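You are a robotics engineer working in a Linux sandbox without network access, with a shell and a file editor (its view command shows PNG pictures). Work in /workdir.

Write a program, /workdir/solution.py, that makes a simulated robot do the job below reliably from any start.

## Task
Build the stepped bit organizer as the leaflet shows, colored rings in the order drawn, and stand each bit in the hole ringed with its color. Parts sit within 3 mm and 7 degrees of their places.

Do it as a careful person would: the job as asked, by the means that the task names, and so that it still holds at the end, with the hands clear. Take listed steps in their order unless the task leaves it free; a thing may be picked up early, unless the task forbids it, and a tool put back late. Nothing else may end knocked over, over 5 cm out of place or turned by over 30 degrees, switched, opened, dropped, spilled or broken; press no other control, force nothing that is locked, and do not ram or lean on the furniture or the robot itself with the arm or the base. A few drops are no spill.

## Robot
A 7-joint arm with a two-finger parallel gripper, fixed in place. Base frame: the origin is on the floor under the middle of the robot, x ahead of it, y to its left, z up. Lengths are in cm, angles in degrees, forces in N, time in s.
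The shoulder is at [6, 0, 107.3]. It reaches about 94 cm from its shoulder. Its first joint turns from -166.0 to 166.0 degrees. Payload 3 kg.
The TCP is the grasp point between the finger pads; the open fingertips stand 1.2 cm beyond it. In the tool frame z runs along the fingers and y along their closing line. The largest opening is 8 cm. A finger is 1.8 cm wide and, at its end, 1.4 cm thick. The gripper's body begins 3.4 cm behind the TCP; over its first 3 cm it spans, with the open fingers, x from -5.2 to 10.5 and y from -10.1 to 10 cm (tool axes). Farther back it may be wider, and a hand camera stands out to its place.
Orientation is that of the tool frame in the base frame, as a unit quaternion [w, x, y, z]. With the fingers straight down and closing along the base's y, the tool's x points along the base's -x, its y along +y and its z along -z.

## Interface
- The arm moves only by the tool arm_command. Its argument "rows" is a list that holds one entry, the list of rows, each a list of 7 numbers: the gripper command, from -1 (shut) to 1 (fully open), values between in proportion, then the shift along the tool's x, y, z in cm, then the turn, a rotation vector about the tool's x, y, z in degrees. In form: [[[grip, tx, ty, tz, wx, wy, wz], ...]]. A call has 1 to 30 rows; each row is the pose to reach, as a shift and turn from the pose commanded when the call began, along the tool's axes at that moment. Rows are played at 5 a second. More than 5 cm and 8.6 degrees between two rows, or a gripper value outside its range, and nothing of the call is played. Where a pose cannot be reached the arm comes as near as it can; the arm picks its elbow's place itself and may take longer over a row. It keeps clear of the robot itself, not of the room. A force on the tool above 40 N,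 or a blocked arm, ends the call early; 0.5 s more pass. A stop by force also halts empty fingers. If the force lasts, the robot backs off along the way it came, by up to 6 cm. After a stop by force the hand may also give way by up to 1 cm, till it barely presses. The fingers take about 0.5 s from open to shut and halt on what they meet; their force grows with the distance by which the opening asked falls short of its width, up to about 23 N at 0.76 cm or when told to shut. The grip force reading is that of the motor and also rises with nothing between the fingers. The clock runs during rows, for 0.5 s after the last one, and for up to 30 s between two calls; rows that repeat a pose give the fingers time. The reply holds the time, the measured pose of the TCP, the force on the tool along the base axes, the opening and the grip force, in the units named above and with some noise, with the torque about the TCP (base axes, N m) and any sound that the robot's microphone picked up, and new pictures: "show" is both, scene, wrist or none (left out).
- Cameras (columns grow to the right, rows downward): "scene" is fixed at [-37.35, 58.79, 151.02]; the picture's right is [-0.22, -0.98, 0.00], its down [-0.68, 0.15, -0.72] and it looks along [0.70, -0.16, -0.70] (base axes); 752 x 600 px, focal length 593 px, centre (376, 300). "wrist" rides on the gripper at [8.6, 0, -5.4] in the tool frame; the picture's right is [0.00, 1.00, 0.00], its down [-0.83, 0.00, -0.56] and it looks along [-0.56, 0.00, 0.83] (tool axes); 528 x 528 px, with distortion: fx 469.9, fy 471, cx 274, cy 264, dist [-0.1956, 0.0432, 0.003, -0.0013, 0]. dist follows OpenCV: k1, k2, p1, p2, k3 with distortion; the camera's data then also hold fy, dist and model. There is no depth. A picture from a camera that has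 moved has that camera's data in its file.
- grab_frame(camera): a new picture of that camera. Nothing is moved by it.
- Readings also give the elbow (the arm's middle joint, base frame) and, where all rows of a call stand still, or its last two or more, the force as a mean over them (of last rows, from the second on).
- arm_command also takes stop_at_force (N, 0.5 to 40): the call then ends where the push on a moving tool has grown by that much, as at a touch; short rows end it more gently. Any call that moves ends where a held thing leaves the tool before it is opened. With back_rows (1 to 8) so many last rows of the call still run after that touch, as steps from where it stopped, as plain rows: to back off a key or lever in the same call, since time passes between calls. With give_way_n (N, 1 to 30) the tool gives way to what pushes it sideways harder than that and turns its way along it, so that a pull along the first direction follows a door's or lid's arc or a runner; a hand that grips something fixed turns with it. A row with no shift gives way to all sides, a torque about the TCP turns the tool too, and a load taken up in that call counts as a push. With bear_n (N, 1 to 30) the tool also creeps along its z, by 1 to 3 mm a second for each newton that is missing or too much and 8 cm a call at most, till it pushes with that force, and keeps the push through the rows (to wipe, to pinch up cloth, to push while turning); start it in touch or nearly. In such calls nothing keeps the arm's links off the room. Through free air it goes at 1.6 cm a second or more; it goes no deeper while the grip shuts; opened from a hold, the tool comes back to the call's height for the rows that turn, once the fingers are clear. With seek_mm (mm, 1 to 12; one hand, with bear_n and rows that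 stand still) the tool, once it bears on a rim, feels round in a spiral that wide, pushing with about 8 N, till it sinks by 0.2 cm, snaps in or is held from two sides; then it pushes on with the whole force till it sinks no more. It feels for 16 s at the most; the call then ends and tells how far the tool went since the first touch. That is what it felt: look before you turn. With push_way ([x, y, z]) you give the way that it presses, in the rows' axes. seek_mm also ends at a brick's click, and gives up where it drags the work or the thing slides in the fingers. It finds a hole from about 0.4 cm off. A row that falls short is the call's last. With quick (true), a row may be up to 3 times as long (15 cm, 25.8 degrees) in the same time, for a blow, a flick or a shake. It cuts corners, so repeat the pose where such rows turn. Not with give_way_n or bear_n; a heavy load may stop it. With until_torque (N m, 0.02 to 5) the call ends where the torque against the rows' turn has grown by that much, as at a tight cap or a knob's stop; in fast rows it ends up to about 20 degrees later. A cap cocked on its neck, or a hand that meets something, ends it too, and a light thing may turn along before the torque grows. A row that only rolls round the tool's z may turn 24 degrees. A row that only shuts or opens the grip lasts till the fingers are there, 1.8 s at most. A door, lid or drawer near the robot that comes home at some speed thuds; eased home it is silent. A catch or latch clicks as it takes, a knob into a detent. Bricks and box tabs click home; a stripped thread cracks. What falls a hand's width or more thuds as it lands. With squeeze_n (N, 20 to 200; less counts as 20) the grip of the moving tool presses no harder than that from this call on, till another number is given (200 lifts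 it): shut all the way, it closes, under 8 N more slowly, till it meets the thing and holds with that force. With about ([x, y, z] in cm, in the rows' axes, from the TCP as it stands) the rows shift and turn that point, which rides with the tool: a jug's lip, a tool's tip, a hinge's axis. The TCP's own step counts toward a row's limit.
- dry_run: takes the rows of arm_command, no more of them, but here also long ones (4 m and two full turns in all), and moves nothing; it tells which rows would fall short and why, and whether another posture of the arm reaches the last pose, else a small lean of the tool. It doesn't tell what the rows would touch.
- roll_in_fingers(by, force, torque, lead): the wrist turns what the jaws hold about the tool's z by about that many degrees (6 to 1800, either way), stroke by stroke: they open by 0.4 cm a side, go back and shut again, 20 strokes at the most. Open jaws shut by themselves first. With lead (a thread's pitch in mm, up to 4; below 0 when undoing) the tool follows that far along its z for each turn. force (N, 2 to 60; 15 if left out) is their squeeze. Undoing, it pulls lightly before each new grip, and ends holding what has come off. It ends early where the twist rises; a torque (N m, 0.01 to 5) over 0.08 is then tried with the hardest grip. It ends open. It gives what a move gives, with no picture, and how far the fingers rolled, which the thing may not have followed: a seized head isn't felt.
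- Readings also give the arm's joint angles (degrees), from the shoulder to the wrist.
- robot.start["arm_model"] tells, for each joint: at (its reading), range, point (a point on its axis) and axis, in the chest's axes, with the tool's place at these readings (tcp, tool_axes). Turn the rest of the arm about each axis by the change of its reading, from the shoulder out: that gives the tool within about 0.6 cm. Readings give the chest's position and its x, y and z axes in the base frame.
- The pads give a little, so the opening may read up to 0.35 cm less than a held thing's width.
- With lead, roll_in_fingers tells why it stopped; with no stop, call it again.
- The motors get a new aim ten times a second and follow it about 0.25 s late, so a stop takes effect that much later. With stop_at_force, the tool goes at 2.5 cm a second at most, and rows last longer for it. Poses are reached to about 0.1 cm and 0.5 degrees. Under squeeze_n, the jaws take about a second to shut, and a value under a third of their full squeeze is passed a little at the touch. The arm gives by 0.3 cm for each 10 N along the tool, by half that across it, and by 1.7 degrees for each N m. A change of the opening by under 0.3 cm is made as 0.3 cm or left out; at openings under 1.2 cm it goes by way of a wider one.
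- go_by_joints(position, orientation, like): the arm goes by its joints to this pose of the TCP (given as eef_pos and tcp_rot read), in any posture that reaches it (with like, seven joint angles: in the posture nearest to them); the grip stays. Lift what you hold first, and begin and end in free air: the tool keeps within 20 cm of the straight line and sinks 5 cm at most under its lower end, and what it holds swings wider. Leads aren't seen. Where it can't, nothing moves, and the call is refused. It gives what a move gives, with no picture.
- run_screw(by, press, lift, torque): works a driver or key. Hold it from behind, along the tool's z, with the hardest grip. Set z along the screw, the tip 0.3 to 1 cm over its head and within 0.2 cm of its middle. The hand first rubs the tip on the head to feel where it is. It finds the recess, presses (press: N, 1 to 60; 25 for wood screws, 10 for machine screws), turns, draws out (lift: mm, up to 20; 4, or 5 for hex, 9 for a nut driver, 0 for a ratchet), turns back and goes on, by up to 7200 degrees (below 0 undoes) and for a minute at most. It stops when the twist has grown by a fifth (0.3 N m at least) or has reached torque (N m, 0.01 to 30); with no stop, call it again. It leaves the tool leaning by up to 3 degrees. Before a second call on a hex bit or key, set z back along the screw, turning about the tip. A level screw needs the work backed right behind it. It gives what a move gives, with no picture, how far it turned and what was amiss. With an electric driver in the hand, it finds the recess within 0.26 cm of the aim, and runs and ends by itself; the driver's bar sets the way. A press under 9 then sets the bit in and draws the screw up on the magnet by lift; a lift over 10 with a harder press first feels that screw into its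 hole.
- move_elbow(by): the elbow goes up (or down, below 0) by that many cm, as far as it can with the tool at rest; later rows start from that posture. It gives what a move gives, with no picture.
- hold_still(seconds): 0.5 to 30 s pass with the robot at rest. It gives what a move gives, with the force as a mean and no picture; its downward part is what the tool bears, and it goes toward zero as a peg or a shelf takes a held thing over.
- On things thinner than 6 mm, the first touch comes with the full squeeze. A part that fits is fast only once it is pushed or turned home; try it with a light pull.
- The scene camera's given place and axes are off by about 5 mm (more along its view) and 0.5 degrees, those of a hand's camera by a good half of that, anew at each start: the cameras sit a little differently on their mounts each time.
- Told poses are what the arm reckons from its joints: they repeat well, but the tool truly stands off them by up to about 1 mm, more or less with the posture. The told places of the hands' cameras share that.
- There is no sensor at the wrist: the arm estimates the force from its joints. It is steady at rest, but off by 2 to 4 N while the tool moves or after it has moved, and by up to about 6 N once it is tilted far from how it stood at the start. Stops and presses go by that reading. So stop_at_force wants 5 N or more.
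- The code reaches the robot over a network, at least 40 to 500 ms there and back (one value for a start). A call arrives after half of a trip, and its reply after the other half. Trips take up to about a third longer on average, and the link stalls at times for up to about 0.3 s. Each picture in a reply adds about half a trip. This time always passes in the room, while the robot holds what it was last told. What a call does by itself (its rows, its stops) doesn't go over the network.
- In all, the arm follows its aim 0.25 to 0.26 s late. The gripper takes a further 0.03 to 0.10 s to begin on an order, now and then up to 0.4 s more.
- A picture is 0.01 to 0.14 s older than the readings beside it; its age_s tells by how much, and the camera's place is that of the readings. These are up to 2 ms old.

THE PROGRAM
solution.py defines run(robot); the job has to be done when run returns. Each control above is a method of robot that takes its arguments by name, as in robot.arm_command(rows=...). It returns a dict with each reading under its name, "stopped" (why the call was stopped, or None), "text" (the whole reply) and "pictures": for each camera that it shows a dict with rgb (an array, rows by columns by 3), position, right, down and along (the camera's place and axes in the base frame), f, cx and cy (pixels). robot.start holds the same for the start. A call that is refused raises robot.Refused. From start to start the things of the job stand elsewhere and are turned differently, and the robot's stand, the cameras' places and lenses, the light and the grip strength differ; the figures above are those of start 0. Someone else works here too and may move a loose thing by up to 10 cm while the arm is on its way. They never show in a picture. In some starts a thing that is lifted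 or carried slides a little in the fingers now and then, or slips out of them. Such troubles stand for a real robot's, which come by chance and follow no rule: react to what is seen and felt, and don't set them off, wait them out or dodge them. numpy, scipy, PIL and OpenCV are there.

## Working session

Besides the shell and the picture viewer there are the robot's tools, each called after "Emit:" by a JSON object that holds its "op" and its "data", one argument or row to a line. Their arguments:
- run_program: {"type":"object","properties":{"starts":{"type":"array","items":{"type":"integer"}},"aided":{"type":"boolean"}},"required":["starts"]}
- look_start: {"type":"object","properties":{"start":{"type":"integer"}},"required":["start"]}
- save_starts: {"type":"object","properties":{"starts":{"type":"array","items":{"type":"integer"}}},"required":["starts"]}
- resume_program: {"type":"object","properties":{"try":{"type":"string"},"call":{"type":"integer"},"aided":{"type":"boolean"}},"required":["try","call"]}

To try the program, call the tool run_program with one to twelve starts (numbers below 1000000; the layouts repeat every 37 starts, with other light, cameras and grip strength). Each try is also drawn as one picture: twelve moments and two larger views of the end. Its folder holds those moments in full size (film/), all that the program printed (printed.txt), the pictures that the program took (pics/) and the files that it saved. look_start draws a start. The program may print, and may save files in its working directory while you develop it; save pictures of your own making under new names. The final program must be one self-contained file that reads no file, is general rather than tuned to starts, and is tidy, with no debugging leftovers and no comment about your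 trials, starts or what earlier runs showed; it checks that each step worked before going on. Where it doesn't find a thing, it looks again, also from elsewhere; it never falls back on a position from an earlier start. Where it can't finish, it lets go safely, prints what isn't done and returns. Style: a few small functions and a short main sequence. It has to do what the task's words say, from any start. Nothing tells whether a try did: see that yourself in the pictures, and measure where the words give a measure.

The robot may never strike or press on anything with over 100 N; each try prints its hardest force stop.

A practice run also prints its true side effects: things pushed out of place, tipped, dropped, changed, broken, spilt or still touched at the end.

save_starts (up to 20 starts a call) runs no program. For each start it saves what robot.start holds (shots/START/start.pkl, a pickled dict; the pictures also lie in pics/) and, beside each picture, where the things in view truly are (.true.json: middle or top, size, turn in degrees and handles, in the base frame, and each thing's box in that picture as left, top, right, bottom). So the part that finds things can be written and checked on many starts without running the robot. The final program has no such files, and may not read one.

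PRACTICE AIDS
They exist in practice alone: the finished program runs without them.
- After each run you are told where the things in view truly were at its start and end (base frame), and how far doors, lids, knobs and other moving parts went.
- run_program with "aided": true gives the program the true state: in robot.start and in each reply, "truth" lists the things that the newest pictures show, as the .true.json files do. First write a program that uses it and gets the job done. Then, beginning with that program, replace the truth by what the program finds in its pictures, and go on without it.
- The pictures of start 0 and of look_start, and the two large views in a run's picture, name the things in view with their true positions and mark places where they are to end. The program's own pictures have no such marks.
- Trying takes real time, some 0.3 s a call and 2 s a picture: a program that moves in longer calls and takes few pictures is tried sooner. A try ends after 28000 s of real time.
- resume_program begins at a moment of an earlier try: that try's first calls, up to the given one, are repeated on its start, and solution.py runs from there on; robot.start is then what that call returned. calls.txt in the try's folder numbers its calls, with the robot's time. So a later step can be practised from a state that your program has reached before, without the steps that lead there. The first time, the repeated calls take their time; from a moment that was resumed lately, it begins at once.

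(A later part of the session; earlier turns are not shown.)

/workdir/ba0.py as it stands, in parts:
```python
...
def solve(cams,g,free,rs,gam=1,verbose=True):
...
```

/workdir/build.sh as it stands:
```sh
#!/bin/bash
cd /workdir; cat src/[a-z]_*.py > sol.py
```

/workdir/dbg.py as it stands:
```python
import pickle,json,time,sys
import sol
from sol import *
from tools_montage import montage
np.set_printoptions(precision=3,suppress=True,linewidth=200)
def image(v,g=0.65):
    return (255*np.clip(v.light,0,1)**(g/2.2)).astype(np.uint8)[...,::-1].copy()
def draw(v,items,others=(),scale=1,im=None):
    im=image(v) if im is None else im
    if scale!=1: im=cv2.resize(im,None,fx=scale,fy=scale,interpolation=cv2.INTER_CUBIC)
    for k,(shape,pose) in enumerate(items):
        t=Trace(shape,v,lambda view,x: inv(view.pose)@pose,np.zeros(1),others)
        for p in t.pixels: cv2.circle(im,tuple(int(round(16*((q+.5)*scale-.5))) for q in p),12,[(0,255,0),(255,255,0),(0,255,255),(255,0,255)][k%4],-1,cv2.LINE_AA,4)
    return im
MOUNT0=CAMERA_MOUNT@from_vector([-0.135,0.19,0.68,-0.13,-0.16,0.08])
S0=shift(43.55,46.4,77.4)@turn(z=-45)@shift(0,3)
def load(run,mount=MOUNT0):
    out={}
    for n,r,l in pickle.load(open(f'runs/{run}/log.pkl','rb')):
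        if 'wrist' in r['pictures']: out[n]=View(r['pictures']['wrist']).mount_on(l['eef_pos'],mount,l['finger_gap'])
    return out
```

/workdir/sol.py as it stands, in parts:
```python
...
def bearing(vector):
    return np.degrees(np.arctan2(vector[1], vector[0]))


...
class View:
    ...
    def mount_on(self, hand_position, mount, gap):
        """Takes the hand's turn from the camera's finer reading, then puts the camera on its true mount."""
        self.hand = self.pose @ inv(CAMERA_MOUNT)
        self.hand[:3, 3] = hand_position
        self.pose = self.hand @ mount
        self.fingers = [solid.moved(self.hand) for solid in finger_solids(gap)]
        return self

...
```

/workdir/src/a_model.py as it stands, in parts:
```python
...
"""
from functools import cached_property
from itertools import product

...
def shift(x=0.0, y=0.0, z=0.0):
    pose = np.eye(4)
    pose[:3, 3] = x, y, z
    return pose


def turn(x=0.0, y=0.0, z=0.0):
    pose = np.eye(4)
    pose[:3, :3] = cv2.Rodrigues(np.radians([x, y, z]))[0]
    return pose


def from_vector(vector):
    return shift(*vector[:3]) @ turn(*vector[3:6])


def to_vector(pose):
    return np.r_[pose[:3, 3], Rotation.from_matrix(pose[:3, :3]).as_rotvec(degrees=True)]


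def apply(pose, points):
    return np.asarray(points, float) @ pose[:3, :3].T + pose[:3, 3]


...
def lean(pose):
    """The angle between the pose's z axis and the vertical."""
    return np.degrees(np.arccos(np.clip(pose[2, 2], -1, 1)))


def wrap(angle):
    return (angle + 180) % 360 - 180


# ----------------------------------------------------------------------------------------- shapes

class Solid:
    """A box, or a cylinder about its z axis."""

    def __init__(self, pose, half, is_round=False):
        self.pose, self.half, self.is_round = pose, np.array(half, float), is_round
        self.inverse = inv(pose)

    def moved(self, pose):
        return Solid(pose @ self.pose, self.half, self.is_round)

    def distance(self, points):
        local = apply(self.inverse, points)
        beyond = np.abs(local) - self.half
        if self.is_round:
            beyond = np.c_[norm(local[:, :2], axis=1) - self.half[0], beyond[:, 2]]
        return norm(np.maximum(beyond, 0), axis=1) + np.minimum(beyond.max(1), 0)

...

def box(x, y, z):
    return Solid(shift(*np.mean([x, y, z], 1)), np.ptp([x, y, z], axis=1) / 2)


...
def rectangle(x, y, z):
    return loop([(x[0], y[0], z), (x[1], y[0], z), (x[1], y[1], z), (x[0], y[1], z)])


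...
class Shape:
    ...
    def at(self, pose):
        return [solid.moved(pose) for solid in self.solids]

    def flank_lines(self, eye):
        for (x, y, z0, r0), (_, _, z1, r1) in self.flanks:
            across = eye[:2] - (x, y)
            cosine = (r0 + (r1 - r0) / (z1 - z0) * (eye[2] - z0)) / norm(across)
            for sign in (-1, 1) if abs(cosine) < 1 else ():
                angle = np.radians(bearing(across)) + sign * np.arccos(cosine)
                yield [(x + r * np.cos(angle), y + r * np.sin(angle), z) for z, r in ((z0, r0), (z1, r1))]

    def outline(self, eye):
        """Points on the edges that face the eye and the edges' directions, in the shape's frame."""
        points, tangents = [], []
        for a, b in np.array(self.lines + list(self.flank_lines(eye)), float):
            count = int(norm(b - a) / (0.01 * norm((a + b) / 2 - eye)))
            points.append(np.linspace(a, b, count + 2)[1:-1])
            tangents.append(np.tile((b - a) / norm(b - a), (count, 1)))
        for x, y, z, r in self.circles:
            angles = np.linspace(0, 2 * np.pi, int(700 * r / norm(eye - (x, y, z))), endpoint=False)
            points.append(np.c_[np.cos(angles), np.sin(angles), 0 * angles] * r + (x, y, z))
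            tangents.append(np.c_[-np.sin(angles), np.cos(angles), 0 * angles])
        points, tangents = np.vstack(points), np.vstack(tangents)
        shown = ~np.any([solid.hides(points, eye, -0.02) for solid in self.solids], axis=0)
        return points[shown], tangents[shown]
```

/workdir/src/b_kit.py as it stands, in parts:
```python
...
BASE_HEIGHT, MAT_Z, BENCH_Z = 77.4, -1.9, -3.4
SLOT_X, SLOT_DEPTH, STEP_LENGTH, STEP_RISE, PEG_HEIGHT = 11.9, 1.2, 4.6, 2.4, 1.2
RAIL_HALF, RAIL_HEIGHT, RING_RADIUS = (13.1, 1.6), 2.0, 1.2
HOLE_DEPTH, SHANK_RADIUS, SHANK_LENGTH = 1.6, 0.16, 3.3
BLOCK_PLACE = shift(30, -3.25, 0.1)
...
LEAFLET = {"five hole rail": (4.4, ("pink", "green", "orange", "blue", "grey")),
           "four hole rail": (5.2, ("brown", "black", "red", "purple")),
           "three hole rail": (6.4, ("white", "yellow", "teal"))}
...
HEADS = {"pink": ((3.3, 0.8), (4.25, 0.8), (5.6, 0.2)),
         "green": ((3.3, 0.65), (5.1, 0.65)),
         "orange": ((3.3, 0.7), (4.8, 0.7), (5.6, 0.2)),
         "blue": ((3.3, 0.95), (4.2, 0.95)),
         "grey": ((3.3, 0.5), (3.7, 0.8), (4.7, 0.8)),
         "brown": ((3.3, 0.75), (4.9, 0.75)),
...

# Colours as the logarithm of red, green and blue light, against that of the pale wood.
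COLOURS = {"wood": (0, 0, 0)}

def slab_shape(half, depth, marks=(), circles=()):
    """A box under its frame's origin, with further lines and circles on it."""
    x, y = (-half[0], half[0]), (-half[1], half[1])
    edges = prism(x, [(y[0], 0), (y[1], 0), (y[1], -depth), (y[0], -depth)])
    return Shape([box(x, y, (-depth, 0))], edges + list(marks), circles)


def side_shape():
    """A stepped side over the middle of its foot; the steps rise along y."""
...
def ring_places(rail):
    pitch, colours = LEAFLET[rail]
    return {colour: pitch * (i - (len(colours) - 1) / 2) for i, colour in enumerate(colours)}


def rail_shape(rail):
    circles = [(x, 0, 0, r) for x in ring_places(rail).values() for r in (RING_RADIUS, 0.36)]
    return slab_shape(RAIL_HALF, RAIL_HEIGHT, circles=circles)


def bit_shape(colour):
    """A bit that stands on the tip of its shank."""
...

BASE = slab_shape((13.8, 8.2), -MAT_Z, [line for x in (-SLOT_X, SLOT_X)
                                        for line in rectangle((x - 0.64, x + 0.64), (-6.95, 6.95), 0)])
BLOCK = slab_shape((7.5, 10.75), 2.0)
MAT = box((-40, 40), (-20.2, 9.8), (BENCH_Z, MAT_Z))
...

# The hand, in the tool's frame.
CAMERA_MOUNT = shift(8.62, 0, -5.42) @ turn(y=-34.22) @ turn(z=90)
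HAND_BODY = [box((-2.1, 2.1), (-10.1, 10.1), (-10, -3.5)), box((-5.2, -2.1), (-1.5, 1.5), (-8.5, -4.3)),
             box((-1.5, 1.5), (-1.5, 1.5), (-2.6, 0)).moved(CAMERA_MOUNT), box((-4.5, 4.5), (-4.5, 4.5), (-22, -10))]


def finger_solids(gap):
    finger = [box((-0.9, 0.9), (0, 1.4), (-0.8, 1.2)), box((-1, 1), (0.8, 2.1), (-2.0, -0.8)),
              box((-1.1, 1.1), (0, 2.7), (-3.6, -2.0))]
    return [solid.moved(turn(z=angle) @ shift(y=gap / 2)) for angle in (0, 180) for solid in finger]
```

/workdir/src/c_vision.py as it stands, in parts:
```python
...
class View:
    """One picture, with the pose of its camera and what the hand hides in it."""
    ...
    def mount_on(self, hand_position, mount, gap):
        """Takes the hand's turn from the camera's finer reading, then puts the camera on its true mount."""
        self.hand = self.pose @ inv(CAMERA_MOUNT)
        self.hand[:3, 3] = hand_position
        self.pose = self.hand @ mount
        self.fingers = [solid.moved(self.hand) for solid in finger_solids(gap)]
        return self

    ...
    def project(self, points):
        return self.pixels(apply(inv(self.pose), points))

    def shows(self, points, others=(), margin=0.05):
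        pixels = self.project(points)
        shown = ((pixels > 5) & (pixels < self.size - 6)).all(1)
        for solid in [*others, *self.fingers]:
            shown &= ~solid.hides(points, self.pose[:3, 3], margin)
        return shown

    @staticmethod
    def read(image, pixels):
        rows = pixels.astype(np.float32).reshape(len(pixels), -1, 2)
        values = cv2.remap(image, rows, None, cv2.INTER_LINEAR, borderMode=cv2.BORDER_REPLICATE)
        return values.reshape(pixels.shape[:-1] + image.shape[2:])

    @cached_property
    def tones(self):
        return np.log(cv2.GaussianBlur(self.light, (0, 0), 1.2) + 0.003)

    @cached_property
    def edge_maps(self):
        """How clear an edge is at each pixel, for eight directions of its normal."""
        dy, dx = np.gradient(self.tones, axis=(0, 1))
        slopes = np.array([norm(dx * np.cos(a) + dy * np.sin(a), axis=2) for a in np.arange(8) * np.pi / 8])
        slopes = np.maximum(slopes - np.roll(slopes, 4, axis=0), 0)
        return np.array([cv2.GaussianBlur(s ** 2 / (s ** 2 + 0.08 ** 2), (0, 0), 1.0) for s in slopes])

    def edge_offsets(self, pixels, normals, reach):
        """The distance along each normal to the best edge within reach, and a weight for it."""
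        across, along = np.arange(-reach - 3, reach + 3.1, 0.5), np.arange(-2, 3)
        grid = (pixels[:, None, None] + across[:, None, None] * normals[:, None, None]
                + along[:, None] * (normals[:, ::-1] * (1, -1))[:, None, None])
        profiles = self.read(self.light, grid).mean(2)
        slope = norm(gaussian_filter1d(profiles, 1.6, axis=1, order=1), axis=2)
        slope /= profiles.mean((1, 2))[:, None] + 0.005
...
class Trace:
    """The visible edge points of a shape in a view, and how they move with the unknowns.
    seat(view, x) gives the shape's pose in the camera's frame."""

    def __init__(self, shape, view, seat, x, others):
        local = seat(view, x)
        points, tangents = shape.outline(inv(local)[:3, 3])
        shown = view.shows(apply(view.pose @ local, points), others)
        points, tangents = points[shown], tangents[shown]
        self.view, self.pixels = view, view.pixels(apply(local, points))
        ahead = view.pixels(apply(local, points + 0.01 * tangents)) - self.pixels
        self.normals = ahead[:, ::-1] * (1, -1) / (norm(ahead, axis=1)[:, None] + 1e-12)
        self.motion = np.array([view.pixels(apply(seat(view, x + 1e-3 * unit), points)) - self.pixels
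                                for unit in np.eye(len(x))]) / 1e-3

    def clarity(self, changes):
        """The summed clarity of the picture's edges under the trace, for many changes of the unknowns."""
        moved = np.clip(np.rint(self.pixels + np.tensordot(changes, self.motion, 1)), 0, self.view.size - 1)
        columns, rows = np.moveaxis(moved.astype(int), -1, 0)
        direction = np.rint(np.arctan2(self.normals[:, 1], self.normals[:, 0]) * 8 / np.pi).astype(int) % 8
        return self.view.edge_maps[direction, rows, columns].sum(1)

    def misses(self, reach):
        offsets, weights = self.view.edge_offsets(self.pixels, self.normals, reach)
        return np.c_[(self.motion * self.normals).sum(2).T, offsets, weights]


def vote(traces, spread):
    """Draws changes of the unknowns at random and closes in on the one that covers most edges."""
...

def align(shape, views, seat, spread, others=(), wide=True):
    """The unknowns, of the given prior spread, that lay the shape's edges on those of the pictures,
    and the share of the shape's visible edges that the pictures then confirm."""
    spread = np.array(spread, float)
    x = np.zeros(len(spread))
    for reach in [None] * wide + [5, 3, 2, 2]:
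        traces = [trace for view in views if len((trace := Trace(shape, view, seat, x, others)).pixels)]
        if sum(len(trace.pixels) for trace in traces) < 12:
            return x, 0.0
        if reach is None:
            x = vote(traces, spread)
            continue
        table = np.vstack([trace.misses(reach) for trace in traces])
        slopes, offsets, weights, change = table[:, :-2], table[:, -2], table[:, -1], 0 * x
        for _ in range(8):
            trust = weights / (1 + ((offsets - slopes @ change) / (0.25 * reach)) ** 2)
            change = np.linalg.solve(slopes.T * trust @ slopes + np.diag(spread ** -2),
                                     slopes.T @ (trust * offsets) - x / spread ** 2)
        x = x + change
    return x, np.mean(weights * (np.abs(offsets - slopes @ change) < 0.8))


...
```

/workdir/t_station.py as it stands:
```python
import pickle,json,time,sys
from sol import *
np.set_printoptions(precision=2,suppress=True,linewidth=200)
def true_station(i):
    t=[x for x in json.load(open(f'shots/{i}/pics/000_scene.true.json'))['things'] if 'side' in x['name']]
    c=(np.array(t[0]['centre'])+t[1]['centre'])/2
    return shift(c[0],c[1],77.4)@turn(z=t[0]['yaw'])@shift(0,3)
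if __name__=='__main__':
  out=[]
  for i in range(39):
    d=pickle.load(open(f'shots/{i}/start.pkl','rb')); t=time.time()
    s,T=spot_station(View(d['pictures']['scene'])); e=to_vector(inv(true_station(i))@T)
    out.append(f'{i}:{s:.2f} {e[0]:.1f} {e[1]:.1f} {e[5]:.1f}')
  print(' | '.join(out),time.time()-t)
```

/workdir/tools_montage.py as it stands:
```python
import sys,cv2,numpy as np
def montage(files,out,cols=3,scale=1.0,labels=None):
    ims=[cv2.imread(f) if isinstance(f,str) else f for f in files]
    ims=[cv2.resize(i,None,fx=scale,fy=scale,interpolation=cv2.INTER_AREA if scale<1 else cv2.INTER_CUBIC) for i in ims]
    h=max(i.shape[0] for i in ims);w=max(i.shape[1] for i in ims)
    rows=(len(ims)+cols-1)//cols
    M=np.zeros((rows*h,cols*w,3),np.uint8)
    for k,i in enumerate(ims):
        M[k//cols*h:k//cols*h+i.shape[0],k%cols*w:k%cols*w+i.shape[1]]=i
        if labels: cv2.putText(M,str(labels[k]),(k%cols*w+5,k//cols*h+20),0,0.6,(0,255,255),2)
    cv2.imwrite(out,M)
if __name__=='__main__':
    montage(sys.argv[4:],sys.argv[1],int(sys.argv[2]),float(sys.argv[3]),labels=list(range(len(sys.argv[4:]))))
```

```bash
cd /workdir && python - <<'E'
import pickle,numpy as np
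d=pickle.load(open('shots/0/start.pkl','rb')); print(d['arm_model']); print([k for k in d])
for i in range(0,39,3):
    d=pickle.load(open(f'shots/{i}/start.pkl','rb')); print(i,d['eef_pos'],d['tcp_rot'],d['chest position'],d['joint angles'][-1],d['finger_gap'],d['arm_model']['joints'][1]['point'] if 'joints' in d['arm_model'] else '')
E
grep -h -i -A1 "stop" runs/007_start0/printed.txt | cut -c1-260 | head -12; ls runs/007_start0 runs/007_start0/film | head -40
```

```text
{'at': [4.65, -14.58, 1.08, 146.8, 0.39, 47.8, 5.4], 'range': [[-164.0, 164.0], [-99.0, 99.0], [-164.0, 164.0], [6.0, 174.0], [-164.0, 164.0], [-33.0, 179.0], [-209.0, 119.0]], 'point': [[6.0, 0.0, 0.0], [6.0, 0.0, 0.0], [-1.93, -0.64, 30.58], [6.02, 0.16, 32.66], [39.84, 3.43, 12.96], [39.84, 3.43, 12.96], [48.59, 4.27, 2.26]], 'axis': [[0.0, 0.0, 1.0], [-0.081, 0.9967, 0.0], [-0.2509, -0.0204, 0.9678], [-0.0991, 0.9951, -0.0047], [0.7372, 0.0702, -0.672], [-0.0946, 0.9955, 0.0003], [-0.0004, 0.0003, -1.0]], 'slides': [False, False, False, False, False, False, False], 'tcp': [48.59, 4.27, -7.74], 'tool_axes': [[-1.0, -0.0004, 0.0004], [-0.0004, 1.0, 0.0003], [-0.0004, 0.0003, -1.0]]}
['stopped', 'text', 'time_s', 'eef_pos', 'tcp_rot', 'ft_force', 'wrist_torque', 'finger_gap', 'finger_force', 'joint angles', 'elbow', 'chest position', 'chest axes', 'pictures', 'arm_model']
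0 [48.58, 4.27, 99.57] [0.0, 0.0, 1.0, 0.0] [-0.01, 0.0, 107.32] 5.4 8.0 
3 [51.87, -11.41, 100.5] [-0.001, -0.001, 1.0, 0.0] [0.0, 0.01, 107.31] -8.9 8.0 
6 [36.51, 39.95, 101.45] [0.0, -0.001, 1.0, 0.0] [0.01, 0.0, 107.28] 52.6 7.99 
9 [18.81, 49.64, 108.13] [0.0, 0.001, 1.0, 0.0] [0.01, 0.01, 107.31] 75.5 7.99 
12 [42.54, 33.67, 108.96] [0.0, 0.002, 1.0, 0.0] [0.01, 0.0, 107.32] 42.6 8.0 
15 [11.28, 46.53, 99.95] [0.0, 0.0, 1.0, 0.0] [0.0, -0.02, 107.3] 82.5 8.0 
18 [23.37, 37.87, 101.2] [0.0, 0.0, 1.0, 0.0] [-0.02, 0.02, 107.3] 65.4 8.0 
21 [39.32, 11.96, 107.36] [0.0, 0.0, 1.0, 0.0] [0.02, 0.0, 107.3] 21.7 7.99 
24 [55.91, 1.72, 100.27] [0.001, 0.0, 1.0, 0.0] [0.02, -0.01, 107.3] 1.9 8.01 
27 [42.24, -1.0, 105.11] [0.0, 0.0, 1.0, 0.0] [0.01, -0.01, 107.29] -1.0 8.0 
30 [50.56, 20.93, 105.29] [0.001, 0.0, 1.0, 0.0] [-0.02, -0.01, 107.29] 25.2 7.99 
33 [36.42, 25.68, 109.82] [0.0, 0.0, 1.0, 0.0] [-0.01, 0.0, 107.3] 39.9 8.0 
36 [48.65, 0.63, 101.59] [0.0, 0.0, 1.0, 0.0] [0.0, -0.0, 107.3] 0.8 8.0 
ins t 32.0 err [0.05 0.06 0.97] [-0.11 -0.04 -0.03] stopped in row 8: the force on the tool changed by as much as was asked; the commanded pose now lies on the row's line, as far along as the tool got F [2.3, -1.8, 0.5] [0.17, 0.2, 0.18] gap 1.16 23.1 []
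time_s: 32.0
--
ins t 51.1 err [-0.07 -0.03  2.14] [ 0.17  0.19 -0.03] stopped in row 4: the force on the tool changed by as much as was asked; the commanded pose now lies on the row's line, as far along as the tool got F [1.6, -1.1, 0.5] [0.21, 0.22, 0.11] gap 1.16 23.0 []
time_s: 51.1
--
ins t 75.5 err [-0.01 -0.02  0.95] [-0.08  0.41 -0.23] stopped in row 10: the force on the tool changed by as much as was asked; the commanded pose now lies on the row's line, as far along as the tool got F [2.0, 0.9, 0.6] [-0.12, 0.23, 0.19] gap 3.2 22.8 []
time_s: 75.5
--
ins t 98.0 err [ 0.05 -0.04  1.54] [-0.11  0.04  0.18] stopped in row 8: the force on the tool changed by as much as was asked; the commanded pose now lies on the row's line, as far along as the tool got F [1.1, -2.1, 0.0] [0.1, 0.1, 0.09] gap 3.2 22.8 []
time_s: 98.0
--
runs/007_start0:
calls.txt
film
film.png
log.pkl
pics
printed.txt
solution.py

runs/007_start0/film:
00_0s.png
01_18s.png
02_28s.png
03_45s.png
04_62s.png
05_79s.png
06_96s.png
07_115s.png
08_136s.png
09_162s.png
10_194s.png
11_214s.png
```

```bash
cd /workdir && python - <<'E'
s=open('src/a_model.py').read()
s=s.replace("from functools import cached_property\n","from collections import namedtuple\nfrom functools import cached_property\n")
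s=s.replace('''def wrap(angle):
    return (angle + 180) % 360 - 180
''','''def wrap(angle):
    return (angle + 180) % 360 - 180


def near(pose, other, distance, angle):
    difference = to_vector(inv(pose) @ other)
    return norm(difference[:3]) < distance and norm(difference[3:]) < angle


def circle(radius, count=12):
    angles = np.linspace(0, 2 * np.pi, count, endpoint=False)
    return radius * np.c_[np.cos(angles), np.sin(angles), 0 * angles]
''')
s=s.replace('''def box(x, y, z):''','''def clearance(points, solids):
    """The least distance between the points and the solids, as far as it is under 3 cm."""
    middle = points.mean(0, keepdims=True)
    reach = norm(points - middle, axis=1).max() + 3
    return min([3] + [solid.distance(points).min() for solid in solids if solid.distance(middle)[0] < reach])


def box(x, y, z):''')
s=s.replace('''            angles = np.linspace(0, 2 * np.pi, int(700 * r / norm(eye - (x, y, z))), endpoint=False)
            points.append(np.c_[np.cos(angles), np.sin(angles), 0 * angles] * r + (x, y, z))
            tangents.append(np.c_[-np.sin(angles), np.cos(angles), 0 * angles])
''','''            spokes = circle(1, int(700 * r / norm(eye - (x, y, z))))
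            points.append(spokes * r + (x, y, z))
            tangents.append(np.cross((0, 0, 1), spokes))
''')
s=s.replace('''    def flank_lines(self, eye):''','''    @cached_property
    def skin(self):
        return np.vstack([solid.skin(0.7) for solid in self.solids])

    def flank_lines(self, eye):''')
open('src/a_model.py','w').write(s)

s=open('src/b_kit.py').read()
a=s.index('# Colours as'); b=s.index('def slab_shape')
s=s[:a]+'''# Colours against the pale wood, as logarithms: of the green light, of red to green and of blue to green.
COLOURS = {"pink": (-0.7, 0.6, 0.95), "green": (-0.4, -1.45, -0.2), "orange": (-0.9, 0.85, -0.55),
           "blue": (-0.9, -1.1, 1.8), "grey": (-0.5, -0.4, 0.7), "brown": (-1.5, 0.2, 0.35),
           "black": (-1.6, -0.35, 0.6), "red": (-1.4, 1.3, 0.6), "purple": (-1.2, 0.1, 1.85),
           "white": (0.6, -0.35, 0.6), "yellow": (0.4, -0.1, -1.3), "teal": (-0.6, -1.7, 0.6),
           "wood": (0, 0, 0), "mat": (-1.4, -0.85, 0.5), "bench": (-0.9, 0.1, 0.05)}


'''+s[b:]
s=s.replace("BASE = slab_shape((13.8, 8.2), -MAT_Z, [line for x in (-SLOT_X, SLOT_X)\n                                        for line in rectangle((x - 0.64, x + 0.64), (-6.95, 6.95), 0)])",
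"BASE = slab_shape((13.8, 8.2), 1.8, [line for x in (-SLOT_X, SLOT_X)\n                                     for line in rectangle((x - 0.64, x + 0.64), (-6.95, 6.95), 0)])")
a=s.index('# The hand, in')
s=s[:a]+'''# The hand, in the tool's frame.
FINGERS_DOWN = turn(y=180)
CAMERA_MOUNT = shift(8.62, 0, -5.42) @ turn(y=-34.22) @ turn(z=90)
HAND_BODY = [box((-2.1, 2.1), (-10.1, 10.1), (-10, -3.5)), box((-5.2, -2.1), (-1.5, 1.5), (-8.5, -4.3)),
             box((-1.5, 1.5), (-1.5, 1.5), (-2.6, 0)).moved(CAMERA_MOUNT), box((-4.5, 4.5), (-4.5, 4.5), (-16, -10))]
BODY_SKIN = np.vstack([solid.skin(0.8) for solid in HAND_BODY] + [box((-8, 8), (-8, 8), (-28, -16)).skin(3)])
FINGER = [box((-0.9, 0.9), (0, 1.4), (-0.8, 1.2)), box((-1, 1), (0.8, 2.1), (-2.0, -0.8)),
          box((-1.1, 1.1), (0, 2.7), (-3.6, -2.0))]
FINGER_SKIN = np.vstack([solid.skin(0.4) for solid in FINGER])


def finger_poses(opening):
    return [turn(z=angle) @ shift(y=opening / 2) for angle in (0, 180)]


def finger_skin(opening):
    return np.vstack([apply(pose, FINGER_SKIN) for pose in finger_poses(opening)])


# ------------------------------------------------------------------------------------------ parts

# The tool's pose on a part, the part's width there, a cost, and whether the pads lie flat on it.
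Grip = namedtuple("Grip", "pose width cost square", defaults=[True])

# Where a part is put, how far it sinks in there, and the (shape, pose) pairs that the camera aims by.
Place = namedtuple("Place", "pose entry marks", defaults=[0, ()])


def variants(pose, width, cost, pitches, square=True):
    """A grip with the camera to either side, and pitched about the closing line."""
    return [Grip(pose @ FINGERS_DOWN @ turn(z=flip) @ turn(y=pitch), width, cost + abs(pitch) / 20, square)
            for flip in (0, 180) for pitch in pitches]


class Part:
    """A loose part. Its goal is given in the station's frame; its pose is None while it is unknown."""
    spins = [np.eye(4)]
    swatches = ()

    def __init__(self, name, shape, goal):
        self.name, self.shape, self.goal, self.pose = name, shape, goal, None

    def miss(self, pose, wanted):
        """How far the part's key points lie from where they are wanted, at the most, along each axis."""
        return np.abs(apply(inv(wanted) @ pose, self.key_points) - self.key_points).max(0)


class Side(Part):
    entry, play, aside = SLOT_DEPTH, 0.025, (2.5, 0, 1.5)
    key_points = np.array([(0, -6.9, 0), (0, 6.9, 0)])
    grips = variants(shift(0, 3.6, 5.8) @ turn(z=90), 1.2, 0, (0, 15, -15, 30))

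    def __init__(self, name, sign):
        super().__init__(name, side_shape(), shift(sign * SLOT_X, 0, -SLOT_DEPTH))
        self.parking = shift(sign * 18.5, -3, -3)


class Rail(Part):
    entry, play, aside = PEG_HEIGHT, 0.04, (0, -3.5, 3)
    key_points = np.array([(-SLOT_X, 0, -RAIL_HEIGHT), (SLOT_X, 0, -RAIL_HEIGHT)])
    faces = [shift(z=-1) @ turn(x=90 * k) @ shift(z=(1.0, 1.6)[k % 2]) for k in range(4)]
    grips = [grip for k, face in enumerate(faces) for x, roll in product((0, 3, -3, 6, -6, 9, -9), (0, 13, -13))
             for grip in variants(face @ shift(x, 0, -0.35) @ turn(x=roll), (3.2, 2.0)[k % 2],
                                  abs(x) / 3 + abs(roll) / 4, (0, 15, -15, 30), not roll and abs(x) < 7)]

    def __init__(self, name, step):
        height = STEP_RISE * (step + 1) - SLOT_DEPTH + RAIL_HEIGHT
        super().__init__(name, rail_shape(name), shift(0, STEP_LENGTH * (step - 1), height))
        beside = np.vstack([circle(0.3, 6) + (x, 0, 0) for x in (-1.7, 1.7)])
        self.swatches = [("wood" if k else colour, *(apply(face @ shift(x), p) for p in (circle(0.75), beside)))
                         for k, face in enumerate(self.faces) for colour, x in ring_places(name).items()]


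class Bit(Part):
    entry, play, aside = HOLE_DEPTH, 0.07, None
    key_points = np.zeros((1, 3))
    spins = [turn(z=angle) for angle in range(0, 360, 15)]

    def __init__(self, colour, rail):
        self.colour, self.rail, self.hole = colour, rail, shift(ring_places(rail.name)[colour], 0, -HOLE_DEPTH)
        super().__init__(colour + " bit", bit_shape(colour), rail.goal @ self.hole)
        width = 2 * max(radius for _, radius in HEADS[colour])
        self.grips = [Grip(shift(z=3.85) @ FINGERS_DOWN @ turn(y=pitch) @ shift(z=-0.35), width, abs(pitch) / 10)
                      for pitch in (0, -8, -15, 12, 20, 28, 36)]
'''
open('src/b_kit.py','w').write(s)

s=open('src/c_vision.py').read()
s=s.replace("self.fingers = [solid.moved(self.hand) for solid in finger_solids(gap)]","self.fingers = [solid.moved(self.hand @ pose) for pose in finger_poses(gap) for solid in FINGER]")
s=s.replace('''    @cached_property
    def edge_maps(self):''','''    @cached_property
    def colours(self):
        return self.tones @ np.float32([[0, 1, 0], [1, -1, -1], [0, 0, 1]])

    def colour_at(self, points, others=()):
        """The median colour of the points, or None where most of them are hidden."""
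        shown = self.shows(points, others, margin=-0.02)
        if shown.mean() > 0.5:
            return np.median(self.read(self.colours, self.project(points[shown])), axis=0)

    @cached_property
    def edge_maps(self):''')
a=s.index('def align('); 
s=s[:a]+'''def align(pieces, views, seat, spread, others=(), wide=True):
    """The unknowns, of the given prior spread, that lay the edges of the (shape, pose) pieces on those
    of the pictures, and the share of their visible edges that the pictures then confirm."""
    spread = np.array(spread, float)
    x = np.zeros(len(spread))
    for reach in [None] * wide + [5, 3, 2, 2]:
        traces = [trace for view in views for piece in pieces
                  if len((trace := Trace(piece, view, seat, x, others)).pixels)]
        if sum(len(trace.pixels) for trace in traces) < 12:
            return 0 * x, 0.0
        if reach is None:
            x = vote(traces, spread)
            continue
        table = np.vstack([trace.misses(reach) for trace in traces])
        slopes, offsets, weights, change = table[:, :-2], table[:, -2], table[:, -1], 0 * x
        for _ in range(8):
            trust = weights / (1 + ((offsets - slopes @ change) / (0.25 * reach)) ** 2)
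            change = np.linalg.solve(slopes.T * trust @ slopes + np.diag(spread ** -2),
                                     slopes.T @ (trust * offsets) - x / spread ** 2)
        x = x + change
    return x, np.mean(weights * (np.abs(offsets - slopes @ change) < 0.8))


def fit_together(pieces, views, spread, pivot, others=(), wide=True):
    """The motion that brings the pieces to where they are seen; the spread is along and about the pivot."""
    back = inv(pivot)
    x, support = align(pieces, views, lambda view, x: inv(view.pose) @ pivot @ from_vector(x) @ back,
                       spread, others, wide)
    return pivot @ from_vector(x) @ back, support


def fit(shape, pose, views, spread, others=(), pivot=None):
    motion, support = fit_together([(shape, pose)], views, spread, pose if pivot is None else pivot, others)
    return motion @ pose, support


def colour_distance(difference, colour):
    return norm((difference - COLOURS[colour]) * (0.5, 1, 1), axis=-1)


def colours_agree(part, pose, views, others):
    """How well the part's visible patches have their colours, from 0 to 1."""
    scores, solids = [], part.shape.at(pose) + others
    for view, (colour, *patches) in product(views, part.swatches):
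        patch, wood = (view.colour_at(apply(pose, points), solids) for points in patches)
        normal = pose[:3, :3] @ np.cross(*(patches[0][[3, 6]] - patches[0][0]))
        sight = view.pose[:3, 3] - apply(pose, patches[0][0])
        if patch is not None and wood is not None and normal @ sight > 0.3 * norm(normal) * norm(sight):
            scores.append((np.exp(-(colour_distance(patch - wood, colour) / 0.8) ** 4), 1 + 3 * (colour != "wood")))
    return np.average([s for s, _ in scores], weights=[w for _, w in scores]) if scores else 1.0


def plan_grid(half, step):
    """Level points round the origin, as rows along y and columns along x."""
    x, y = np.meshgrid(*(step * np.arange(-int(h / step), int(h / step) + 1) for h in half))
    return np.dstack([x, y, 0 * x])


def match(view, image, middle, radius, step, pattern, angles, others=()):
    """The level poses at which a pattern best matches the image as seen from above, the best first."""
    points = apply(middle, plan_grid((radius, radius), step))
    plan = View.read(image, view.project(points))
    hidden = ~view.shows(points.reshape(-1, 3), others).reshape(points.shape[:2])
    if hidden.all():
        return []
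    plan[hidden] = np.median(plan[~hidden], axis=0)
    plan += np.random.default_rng(0).normal(0, 0.03, plan.shape).astype(np.float32)
    centre, found = len(plan) // 2, []
    for angle in angles:
        turned = cv2.warpAffine(plan, cv2.getRotationMatrix2D((centre, centre), float(angle), 1), plan.shape[:2],
                                borderMode=cv2.BORDER_REPLICATE)
        scores = cv2.matchTemplate(turned, pattern.astype(np.float32), cv2.TM_CCOEFF_NORMED)
        _, score, _, corner = cv2.minMaxLoc(scores)
        x, y = step * (np.array(corner) + np.array(pattern.shape[1::-1]) // 2 - centre)
        found.append((score, middle @ turn(z=angle) @ shift(x, y)))
    return sorted(found, key=lambda entry: -entry[0])


def spot_station(view):
    """The station's rough pose, from the pattern of the green mat with the base and the block on it."""
    points = plan_grid((46, 22), 1.0) + (0, -1, MAT_Z - 0.1)
    flat, raised = points.reshape(-1, 3), points.reshape(-1, 3) + (0, 0, 1)
    covered = np.min([solid.distance(raised) for solid in BASE.solids + BLOCK.at(BLOCK_PLACE)], axis=0) < 0
    pattern = ((MAT.distance(flat) < 0) & ~covered).reshape(points.shape[:2])
    green = view.tones @ np.float32([-0.5, 1, -0.5])
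    green = np.clip(green - np.median(green), 0, 0.4)
    found = match(view, green, shift(45, 10, BASE_HEIGHT - 1), 110, 1.0, pattern, np.arange(-180, 30, 1.5))
    return found[0][1] @ shift(0, 1, 1) if found and found[0][0] > 0.35 else None


def rail_pattern(rail, ringed, step):
    """A rail as seen from above, on a ground between the mat's and the bench's colour."""
    x, y, _ = np.moveaxis(plan_grid(np.add(RAIL_HALF, 0.8), step), -1, 0)
    pattern = np.tile(np.mean([COLOURS["mat"], COLOURS["bench"]], axis=0), (*x.shape, 1))
    pattern[(np.abs(x) < RAIL_HALF[0]) & (np.abs(y) < (RAIL_HALF[1] if ringed else 1.3))] = COLOURS["wood"]
    for colour, place in ring_places(rail.name).items() if ringed else ():
        pattern[np.hypot(x - place, y) < RING_RADIUS] = COLOURS[colour]
    return cv2.GaussianBlur(pattern, (0, 0), 1.0)


def rail_guesses(rail, view, middle, others, ringed):
    """Rough poses of a rail: by its rings if they face up, else by its outline, lying on any face."""
    found = match(view, view.colours, middle @ shift(z=-0.6), 36, 0.3, rail_pattern(rail, ringed, 0.3),
                  np.arange(0, 360 if ringed else 180, 3), others)
    kept = []
    for score, pose in found:
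        if score > 0.3 and not any(near(pose, other, 3, 15) for other in kept):
            kept.append(pose)
    rolls = (0, 25, -25) if ringed else (0, 30, -30, 90, -90, 180)
    return [pose @ shift(z=-1) @ turn(z=flip) @ turn(x=roll) @ shift(z=1)
            for pose in kept[:2] for roll in rolls for flip in ((0,) if ringed else (0, 180))]


def best_fit(part, guesses, views, spread, others):
    """The score and the fitted pose of the guess that the pictures confirm best."""
    fits = [fit(part.shape, guess, views, spread, others) for guess in guesses]
    scored = [(support * colours_agree(part, pose, views, others), pose) for pose, support in fits]
    return max(scored, key=lambda entry: entry[0], default=(0, None))
'''
s=s.replace('''    """The visible edge points of a shape in a view, and how they move with the unknowns.
    seat(view, x) gives the shape's pose in the camera's frame."""

    def __init__(self, shape, view, seat, x, others):
        local = seat(view, x)
        points, tangents = shape.outline(inv(local)[:3, 3])
''','''    """The visible edge points of a (shape, pose) piece in a view, and how they move with the unknowns.
    seat(view, x) takes points from the base frame, where the piece is expected, to the camera's."""

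    def __init__(self, piece, view, seat, x, others):
        (shape, pose), local = piece, seat(view, x)
        points, tangents = shape.outline(inv(local @ pose)[:3, 3])
        points, tangents = apply(pose, points), tangents @ pose[:3, :3].T
''')
open('src/c_vision.py','w').write(s)
s=open('dbg.py').read()
s=s.replace("Trace(shape,v,lambda view,x: inv(view.pose)@pose,np.zeros(1),others)","Trace((shape,pose),v,lambda view,x: inv(view.pose),np.zeros(1),others)")
open('dbg.py','w').write(s)
E
./build.sh; cat > tmp/t7.py <<'E'
import sys; sys.path.insert(0,'/workdir')
from dbg import *
from t_station import true_station
np.set_printoptions(precision=1)
ims=[]; L=[int(a) for a in sys.argv[1:]]
for i in L:
    d=pickle.load(open(f'shots/{i}/start.pkl','rb')); v=View(d['pictures']['scene']); S=true_station(i); t=time.time()
    S,q=fit(BASE,S,[v],(1,1,.3,.3,.3,1))
    rails=[Rail(n,k) for k,n in enumerate(LEAFLET)]
    fixed=BASE.at(S)+BLOCK.at(S@BLOCK_PLACE)+[s for x in (-18.5,18.5) for s in side_shape().at(S@shift(x,-3,-3))]; out=[]
    for ringed in (True,False):
        for r in rails:
            if r.pose is not None: continue
            oth=fixed+[s for o in rails if o.pose is not None for s in o.shape.at(o.pose)]
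            sc,T=best_fit(r,rail_guesses(r,v,S@shift(-36,-3),oth,ringed),[v],(.5,.5,.6,8,2,1.5),oth)
            if sc>.45: r.pose=T
            out.append(f'{r.name[:4]} {sc:.2f} '+('' if T is None else str((inv(S)@T)[:3,3])+f' {lean(T):.0f}'))
    print(i,round(time.time()-t,1),' | '.join(out),flush=True)
    im=draw(v,[(r.shape,r.pose) for r in rails if r.pose is not None],scale=2); p=v.project(apply(S,[(-35,-3,0)]))[0]
    ims.append(cv2.getRectSubPix(im,(450,400),tuple(p*2)))
montage(ims,'tmp/m.png',4,1,labels=L)
E
python tmp/t7.py 0 2 3 5 7 9 16 20 32 4 10 36
```

```text
0 3.2 five 0.86 [-33.7  -4.4  -0.6] 1 | four 0.87 [-44.1  -7.1  -1.3] 13 | thre 0.82 [-23.7  -2.5  -0.7] 1
2 4.1 five 0.65 [-32.4  -2.8  -0.1] 34 | four 0.90 [-26.1  -2.3  -0. ] 36 | thre 0.07 [-51.2 -20.8  -1.4] 8 | thre 0.91 [-13.8 -21.4  -2.1] 163
3 2.9 five 0.90 [-44.7  -1.2  -1. ] 6 | four 0.90 [-36.1  -1.9  -0.9] 3 | thre 0.83 [-23.6  -2.2  -0.6] 1
5 2.9 five 0.66 [-31.3  -2.7  -0.6] 1 | four 0.94 [-25.8  -3.1   0.1] 40 | thre 0.54 [-40.6  19.2  -0.1] 50
7 4.0 five 0.67 [-32.6  -2.3  -0.2] 33 | four 0.88 [-26.1  -2.9  -0.1] 35 | thre 0.20 [-13.4 -20.5  -0.5] 32 | thre 0.82 [-13.7 -22.9  -1.5] 106
9 4.0 five 0.97 [-32.3  -2.   -0. ] 37 | four 0.87 [-25.9  -2.1   0.1] 38 | thre 0.40 [-51.6 -12.2   0.4] 44 | thre 0.88 [-13.7 -21.8  -1.5] 173
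16 3.0 five 0.92 [-28.9  -2.1  -0.5] 12 | four 0.96 [-38.5   3.4  -0.4] 2 | thre 0.94 [-24.   -2.6  -0.7] 13
20 2.8 five 0.75 [-32.6  -2.1  -0. ] 28 | four 0.78 [-44.2   2.9  -1.6] 37 | thre 0.72 [-26.4  -2.7  -0.2] 32
32 2.9 five 0.61 [-32.4  -2.8  -0.1] 37 | four 0.94 [-26.1  -2.9  -0.1] 38 | thre 0.76 [-43.8   3.8  -1.5] 34
4 4.2 five 0.59 [-31.    0.4  -0.6] 1 | four 0.73 [-38.5   6.7  -0.1] 31 | thre 0.19 [-13.3 -21.   -0.7] 8 | thre 0.91 [-13.9 -21.3  -2.1] 161
10 3.0 five 0.80 [-30.2  -2.4  -0.7] 1 | four 0.91 [-43.8  -5.7  -1. ] 6 | thre 0.85 [-23.8  -2.4  -0.7] 1
36 2.9 five 0.87 [-46.6  -1.7  -1.1] 16 | four 0.91 [-35.1  -0.3  -0.7] 2 | thre 0.89 [-23.9  -7.5  -0.5] 1
```

View /workdir/tmp/m.png

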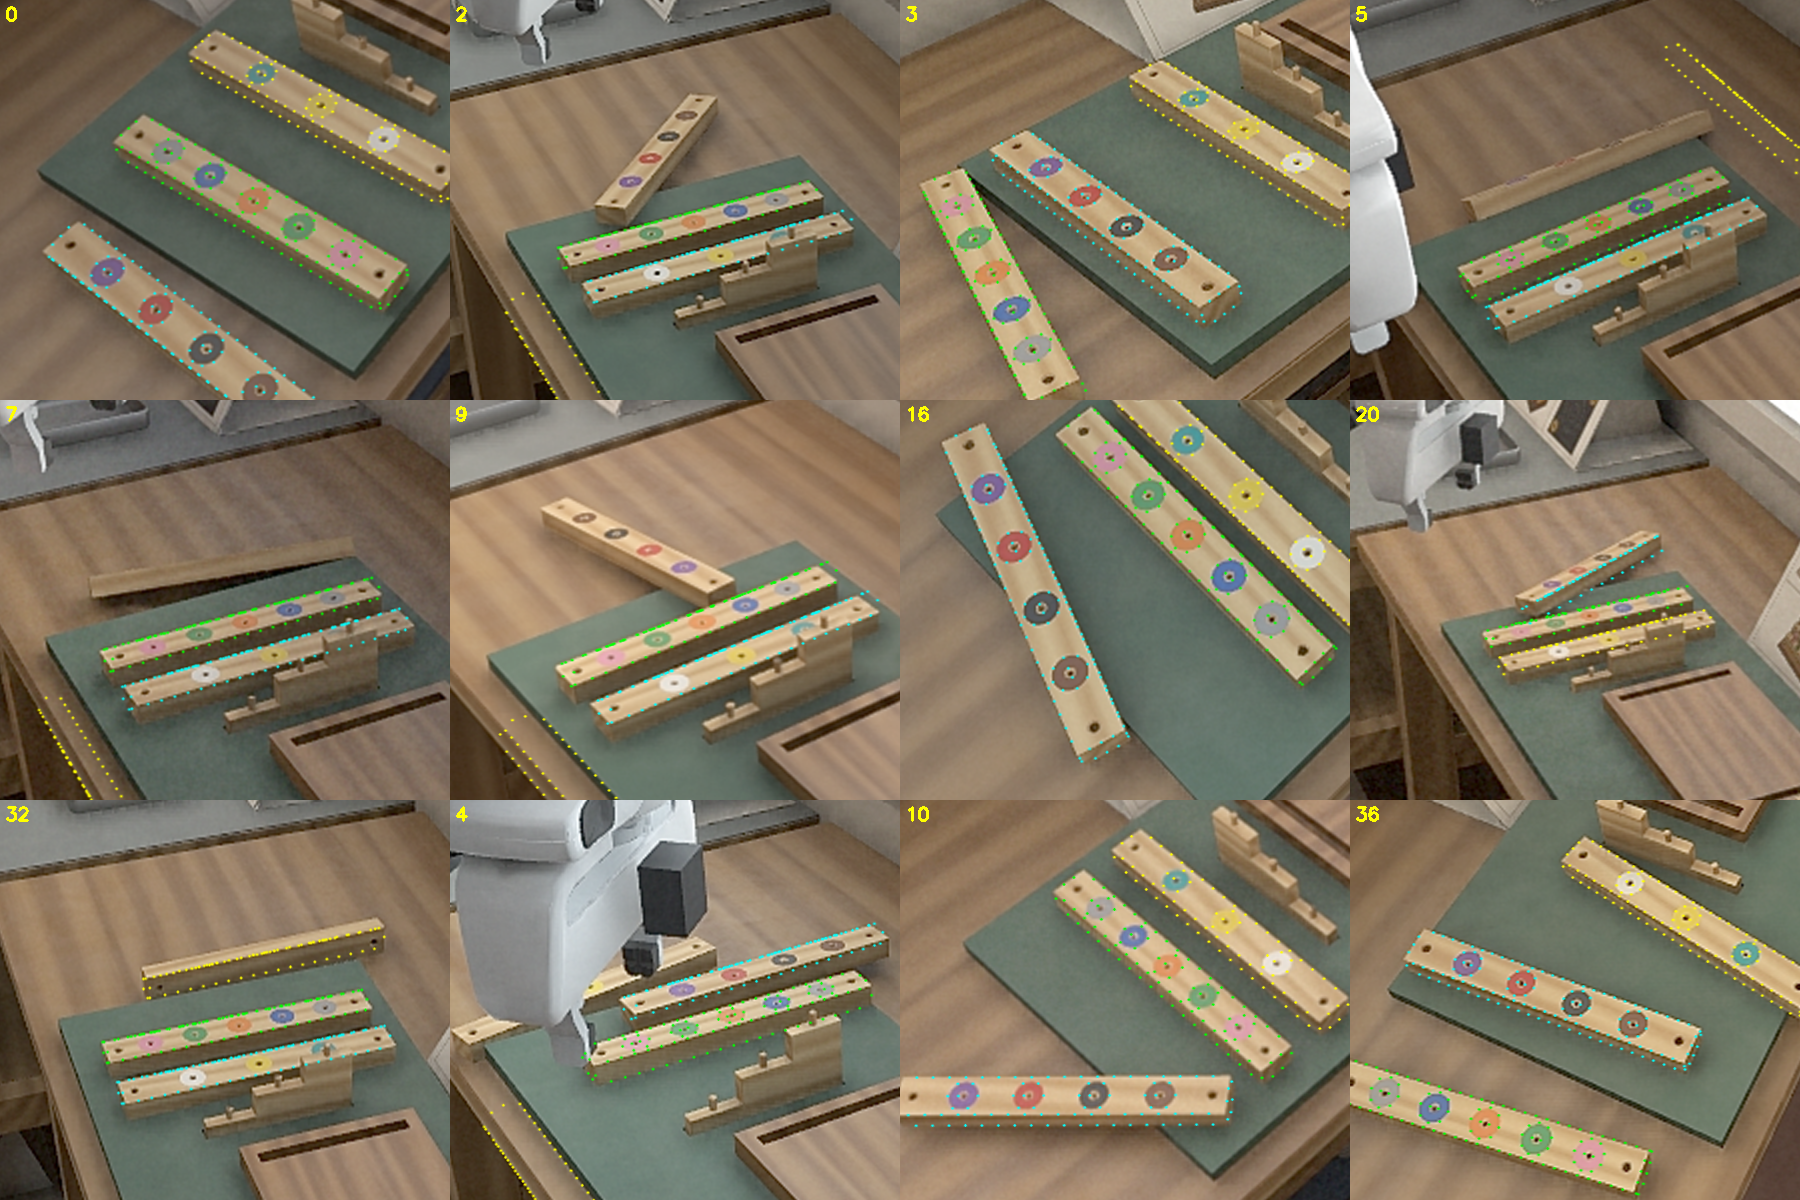

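```bash
cd /workdir && cat > src/d_arm.py <<'E'


# -------------------------------------------------------------------------------------------- arm

class Setback(Exception):
    """A step has not worked."""


class Arm:
    """The robot's arm. Rows count from the pose last commanded, so that pose is kept as the aim."""

    def __init__(self, robot):
        self.robot, self.reply = robot, robot.start
        self.aim, self.opening, self.mount = self.pose, 8.0, CAMERA_MOUNT
        self.shoulder = np.add(robot.start["chest position"], robot.start["arm_model"]["point"][1])

    @property
    def pose(self):
        pose = shift(*self.reply["eef_pos"])
        pose[:3, :3] = Rotation.from_quat(np.roll(self.reply["tcp_rot"], -1)).as_matrix()
        return pose

    @property
    def gap(self):
        return self.reply["finger_gap"]

    def outward(self, point):
        return bearing(point - self.shoulder)

    def twist(self, pose):
        """About the last joint's angle at that pose."""
        return wrap(self.outward(pose[:3, 3]) - bearing(pose[:3, 1]) + 135) - 45

    def may_reach(self, pose):
        flange = apply(pose, (0, 0, -20.7)) - self.shoulder
        along = flange @ pose[:3, 2]
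        stretch = np.hypot(along, np.sqrt(flange @ flange - along ** 2) - 8.8)
        return 22 < stretch < 69.8 and -198 < self.twist(pose) < 108

    def line(self, start, end, step=3.0, angle=7.0):
        """Poses along a straight move, with the hand turning the way that its last joint allows."""
        spin = wrap(self.outward(end[:3, 3]) - self.outward(start[:3, 3])) + self.twist(start) - self.twist(end)
        tilt, way = to_vector(inv(turn(z=spin) @ start) @ end)[3:], end[:3, 3] - start[:3, 3]
        count = int(max(norm(way) / step, (abs(spin) + norm(tilt)) / angle)) + 1
        poses = [turn(z=share * spin) @ start @ turn(*share * tilt) for share in np.arange(1, count + 1) / count]
        for i, pose in enumerate(poses):
            pose[:3, 3] = start[:3, 3] + way * (i + 1) / count
        return poses

    def route(self, waypoints, step=3.0, angle=7.0):
        legs = zip([self.aim, *waypoints], waypoints)
        return [pose for start, end in legs for pose in self.line(start, end, step, angle)]

    def row(self, pose, opening):
        return [float(np.clip(opening / 4 - 1, -1, 1)), *to_vector(inv(self.aim) @ pose).tolist()]

    def reaches(self, waypoints):
        rows = [self.row(pose, self.opening) for pose in self.route(waypoints, 60, 80)]
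        return "would fall short" not in self.robot.dry_run(rows=[rows])

    def play(self, poses, **options):
        """Runs through the poses and tells why they were stopped, if they were."""
        for first in range(0, len(poses), 22):
            batch = poses[first:first + 22]
            self.reply = self.robot.arm_command(rows=[[self.row(pose, self.opening) for pose in batch]], **options)
            self.aim = batch[-1]
            if self.reply["stopped"] or not near(self.aim, self.pose, 1.0, 3):
                self.aim = shift(*(self.pose - self.aim)[:3, 3]) @ self.aim
                if not near(self.aim, self.pose, 1.0, 0.7):
                    self.aim = self.pose
                return self.reply["stopped"] or "the arm fell short"

    def move(self, *waypoints, step=3.0):
        if reason := self.play(self.route(waypoints, step)):
            raise Setback(reason)

    def feel(self, pose, force):
        """Moves gently towards the pose, as far as nothing pushes back with that force."""
        self.play(self.route([pose], 0.3), stop_at_force=force)

    def grip(self, *openings):
        self.reply = self.robot.arm_command(rows=[[self.row(self.aim, opening) for opening in openings]])
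        self.opening = openings[-1]

    def look(self):
        """A picture from the hand, once it has settled; the pose read then also corrects the aim."""
        self.reply = self.robot.arm_command(rows=[[self.row(self.aim, self.opening)] * 2], show="wrist")
        view = View(self.reply["pictures"]["wrist"]).mount_on(self.reply["eef_pos"], self.mount, self.gap)
        share = 0.3 if near(self.aim, view.hand, 0.2, 0.7) else 1.0
        self.aim = self.aim @ from_vector(share * to_vector(inv(self.aim) @ view.hand))
        return view

    def viewpoints(self, point, distance, side, elevation):
        """Poses from which the camera faces the point, lower and lower; side counts from straight outward."""
        for angle in range(elevation, 29, -4):
            camera = turn(z=self.outward(point) + side + 90) @ turn(x=90 + angle) @ shift(z=-distance)
            yield shift(*point) @ turn(z=0) @ camera @ inv(self.mount)
E
cat > tmp/t8.py <<'E'
import sys; sys.path.insert(0,'/workdir')
from dbg import *
# camera axes for a vertical tool looking along +x
T=FINGERS_DOWN@CAMERA_MOUNT; print(T)
for a in (55.78,): print(turn(z=90)@turn(x=90+a)); print(turn(y=a)@turn(y=90)@turn(z=90))
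E
./build.sh; python tmp/t8.py
```

```text
[[-0.     0.827  0.562 -8.62 ]
 [ 1.     0.     0.     0.   ]
 [-0.     0.562 -0.827  5.42 ]
 [ 0.     0.     0.     1.   ]]
[[ 0.     0.827  0.562  0.   ]
 [ 1.    -0.    -0.     0.   ]
 [ 0.     0.562 -0.827  0.   ]
 [ 0.     0.     0.     1.   ]]
[[-0.     0.827  0.562  0.   ]
 [ 1.     0.     0.     0.   ]
 [-0.     0.562 -0.827  0.   ]
 [ 0.     0.     0.     1.   ]]
```

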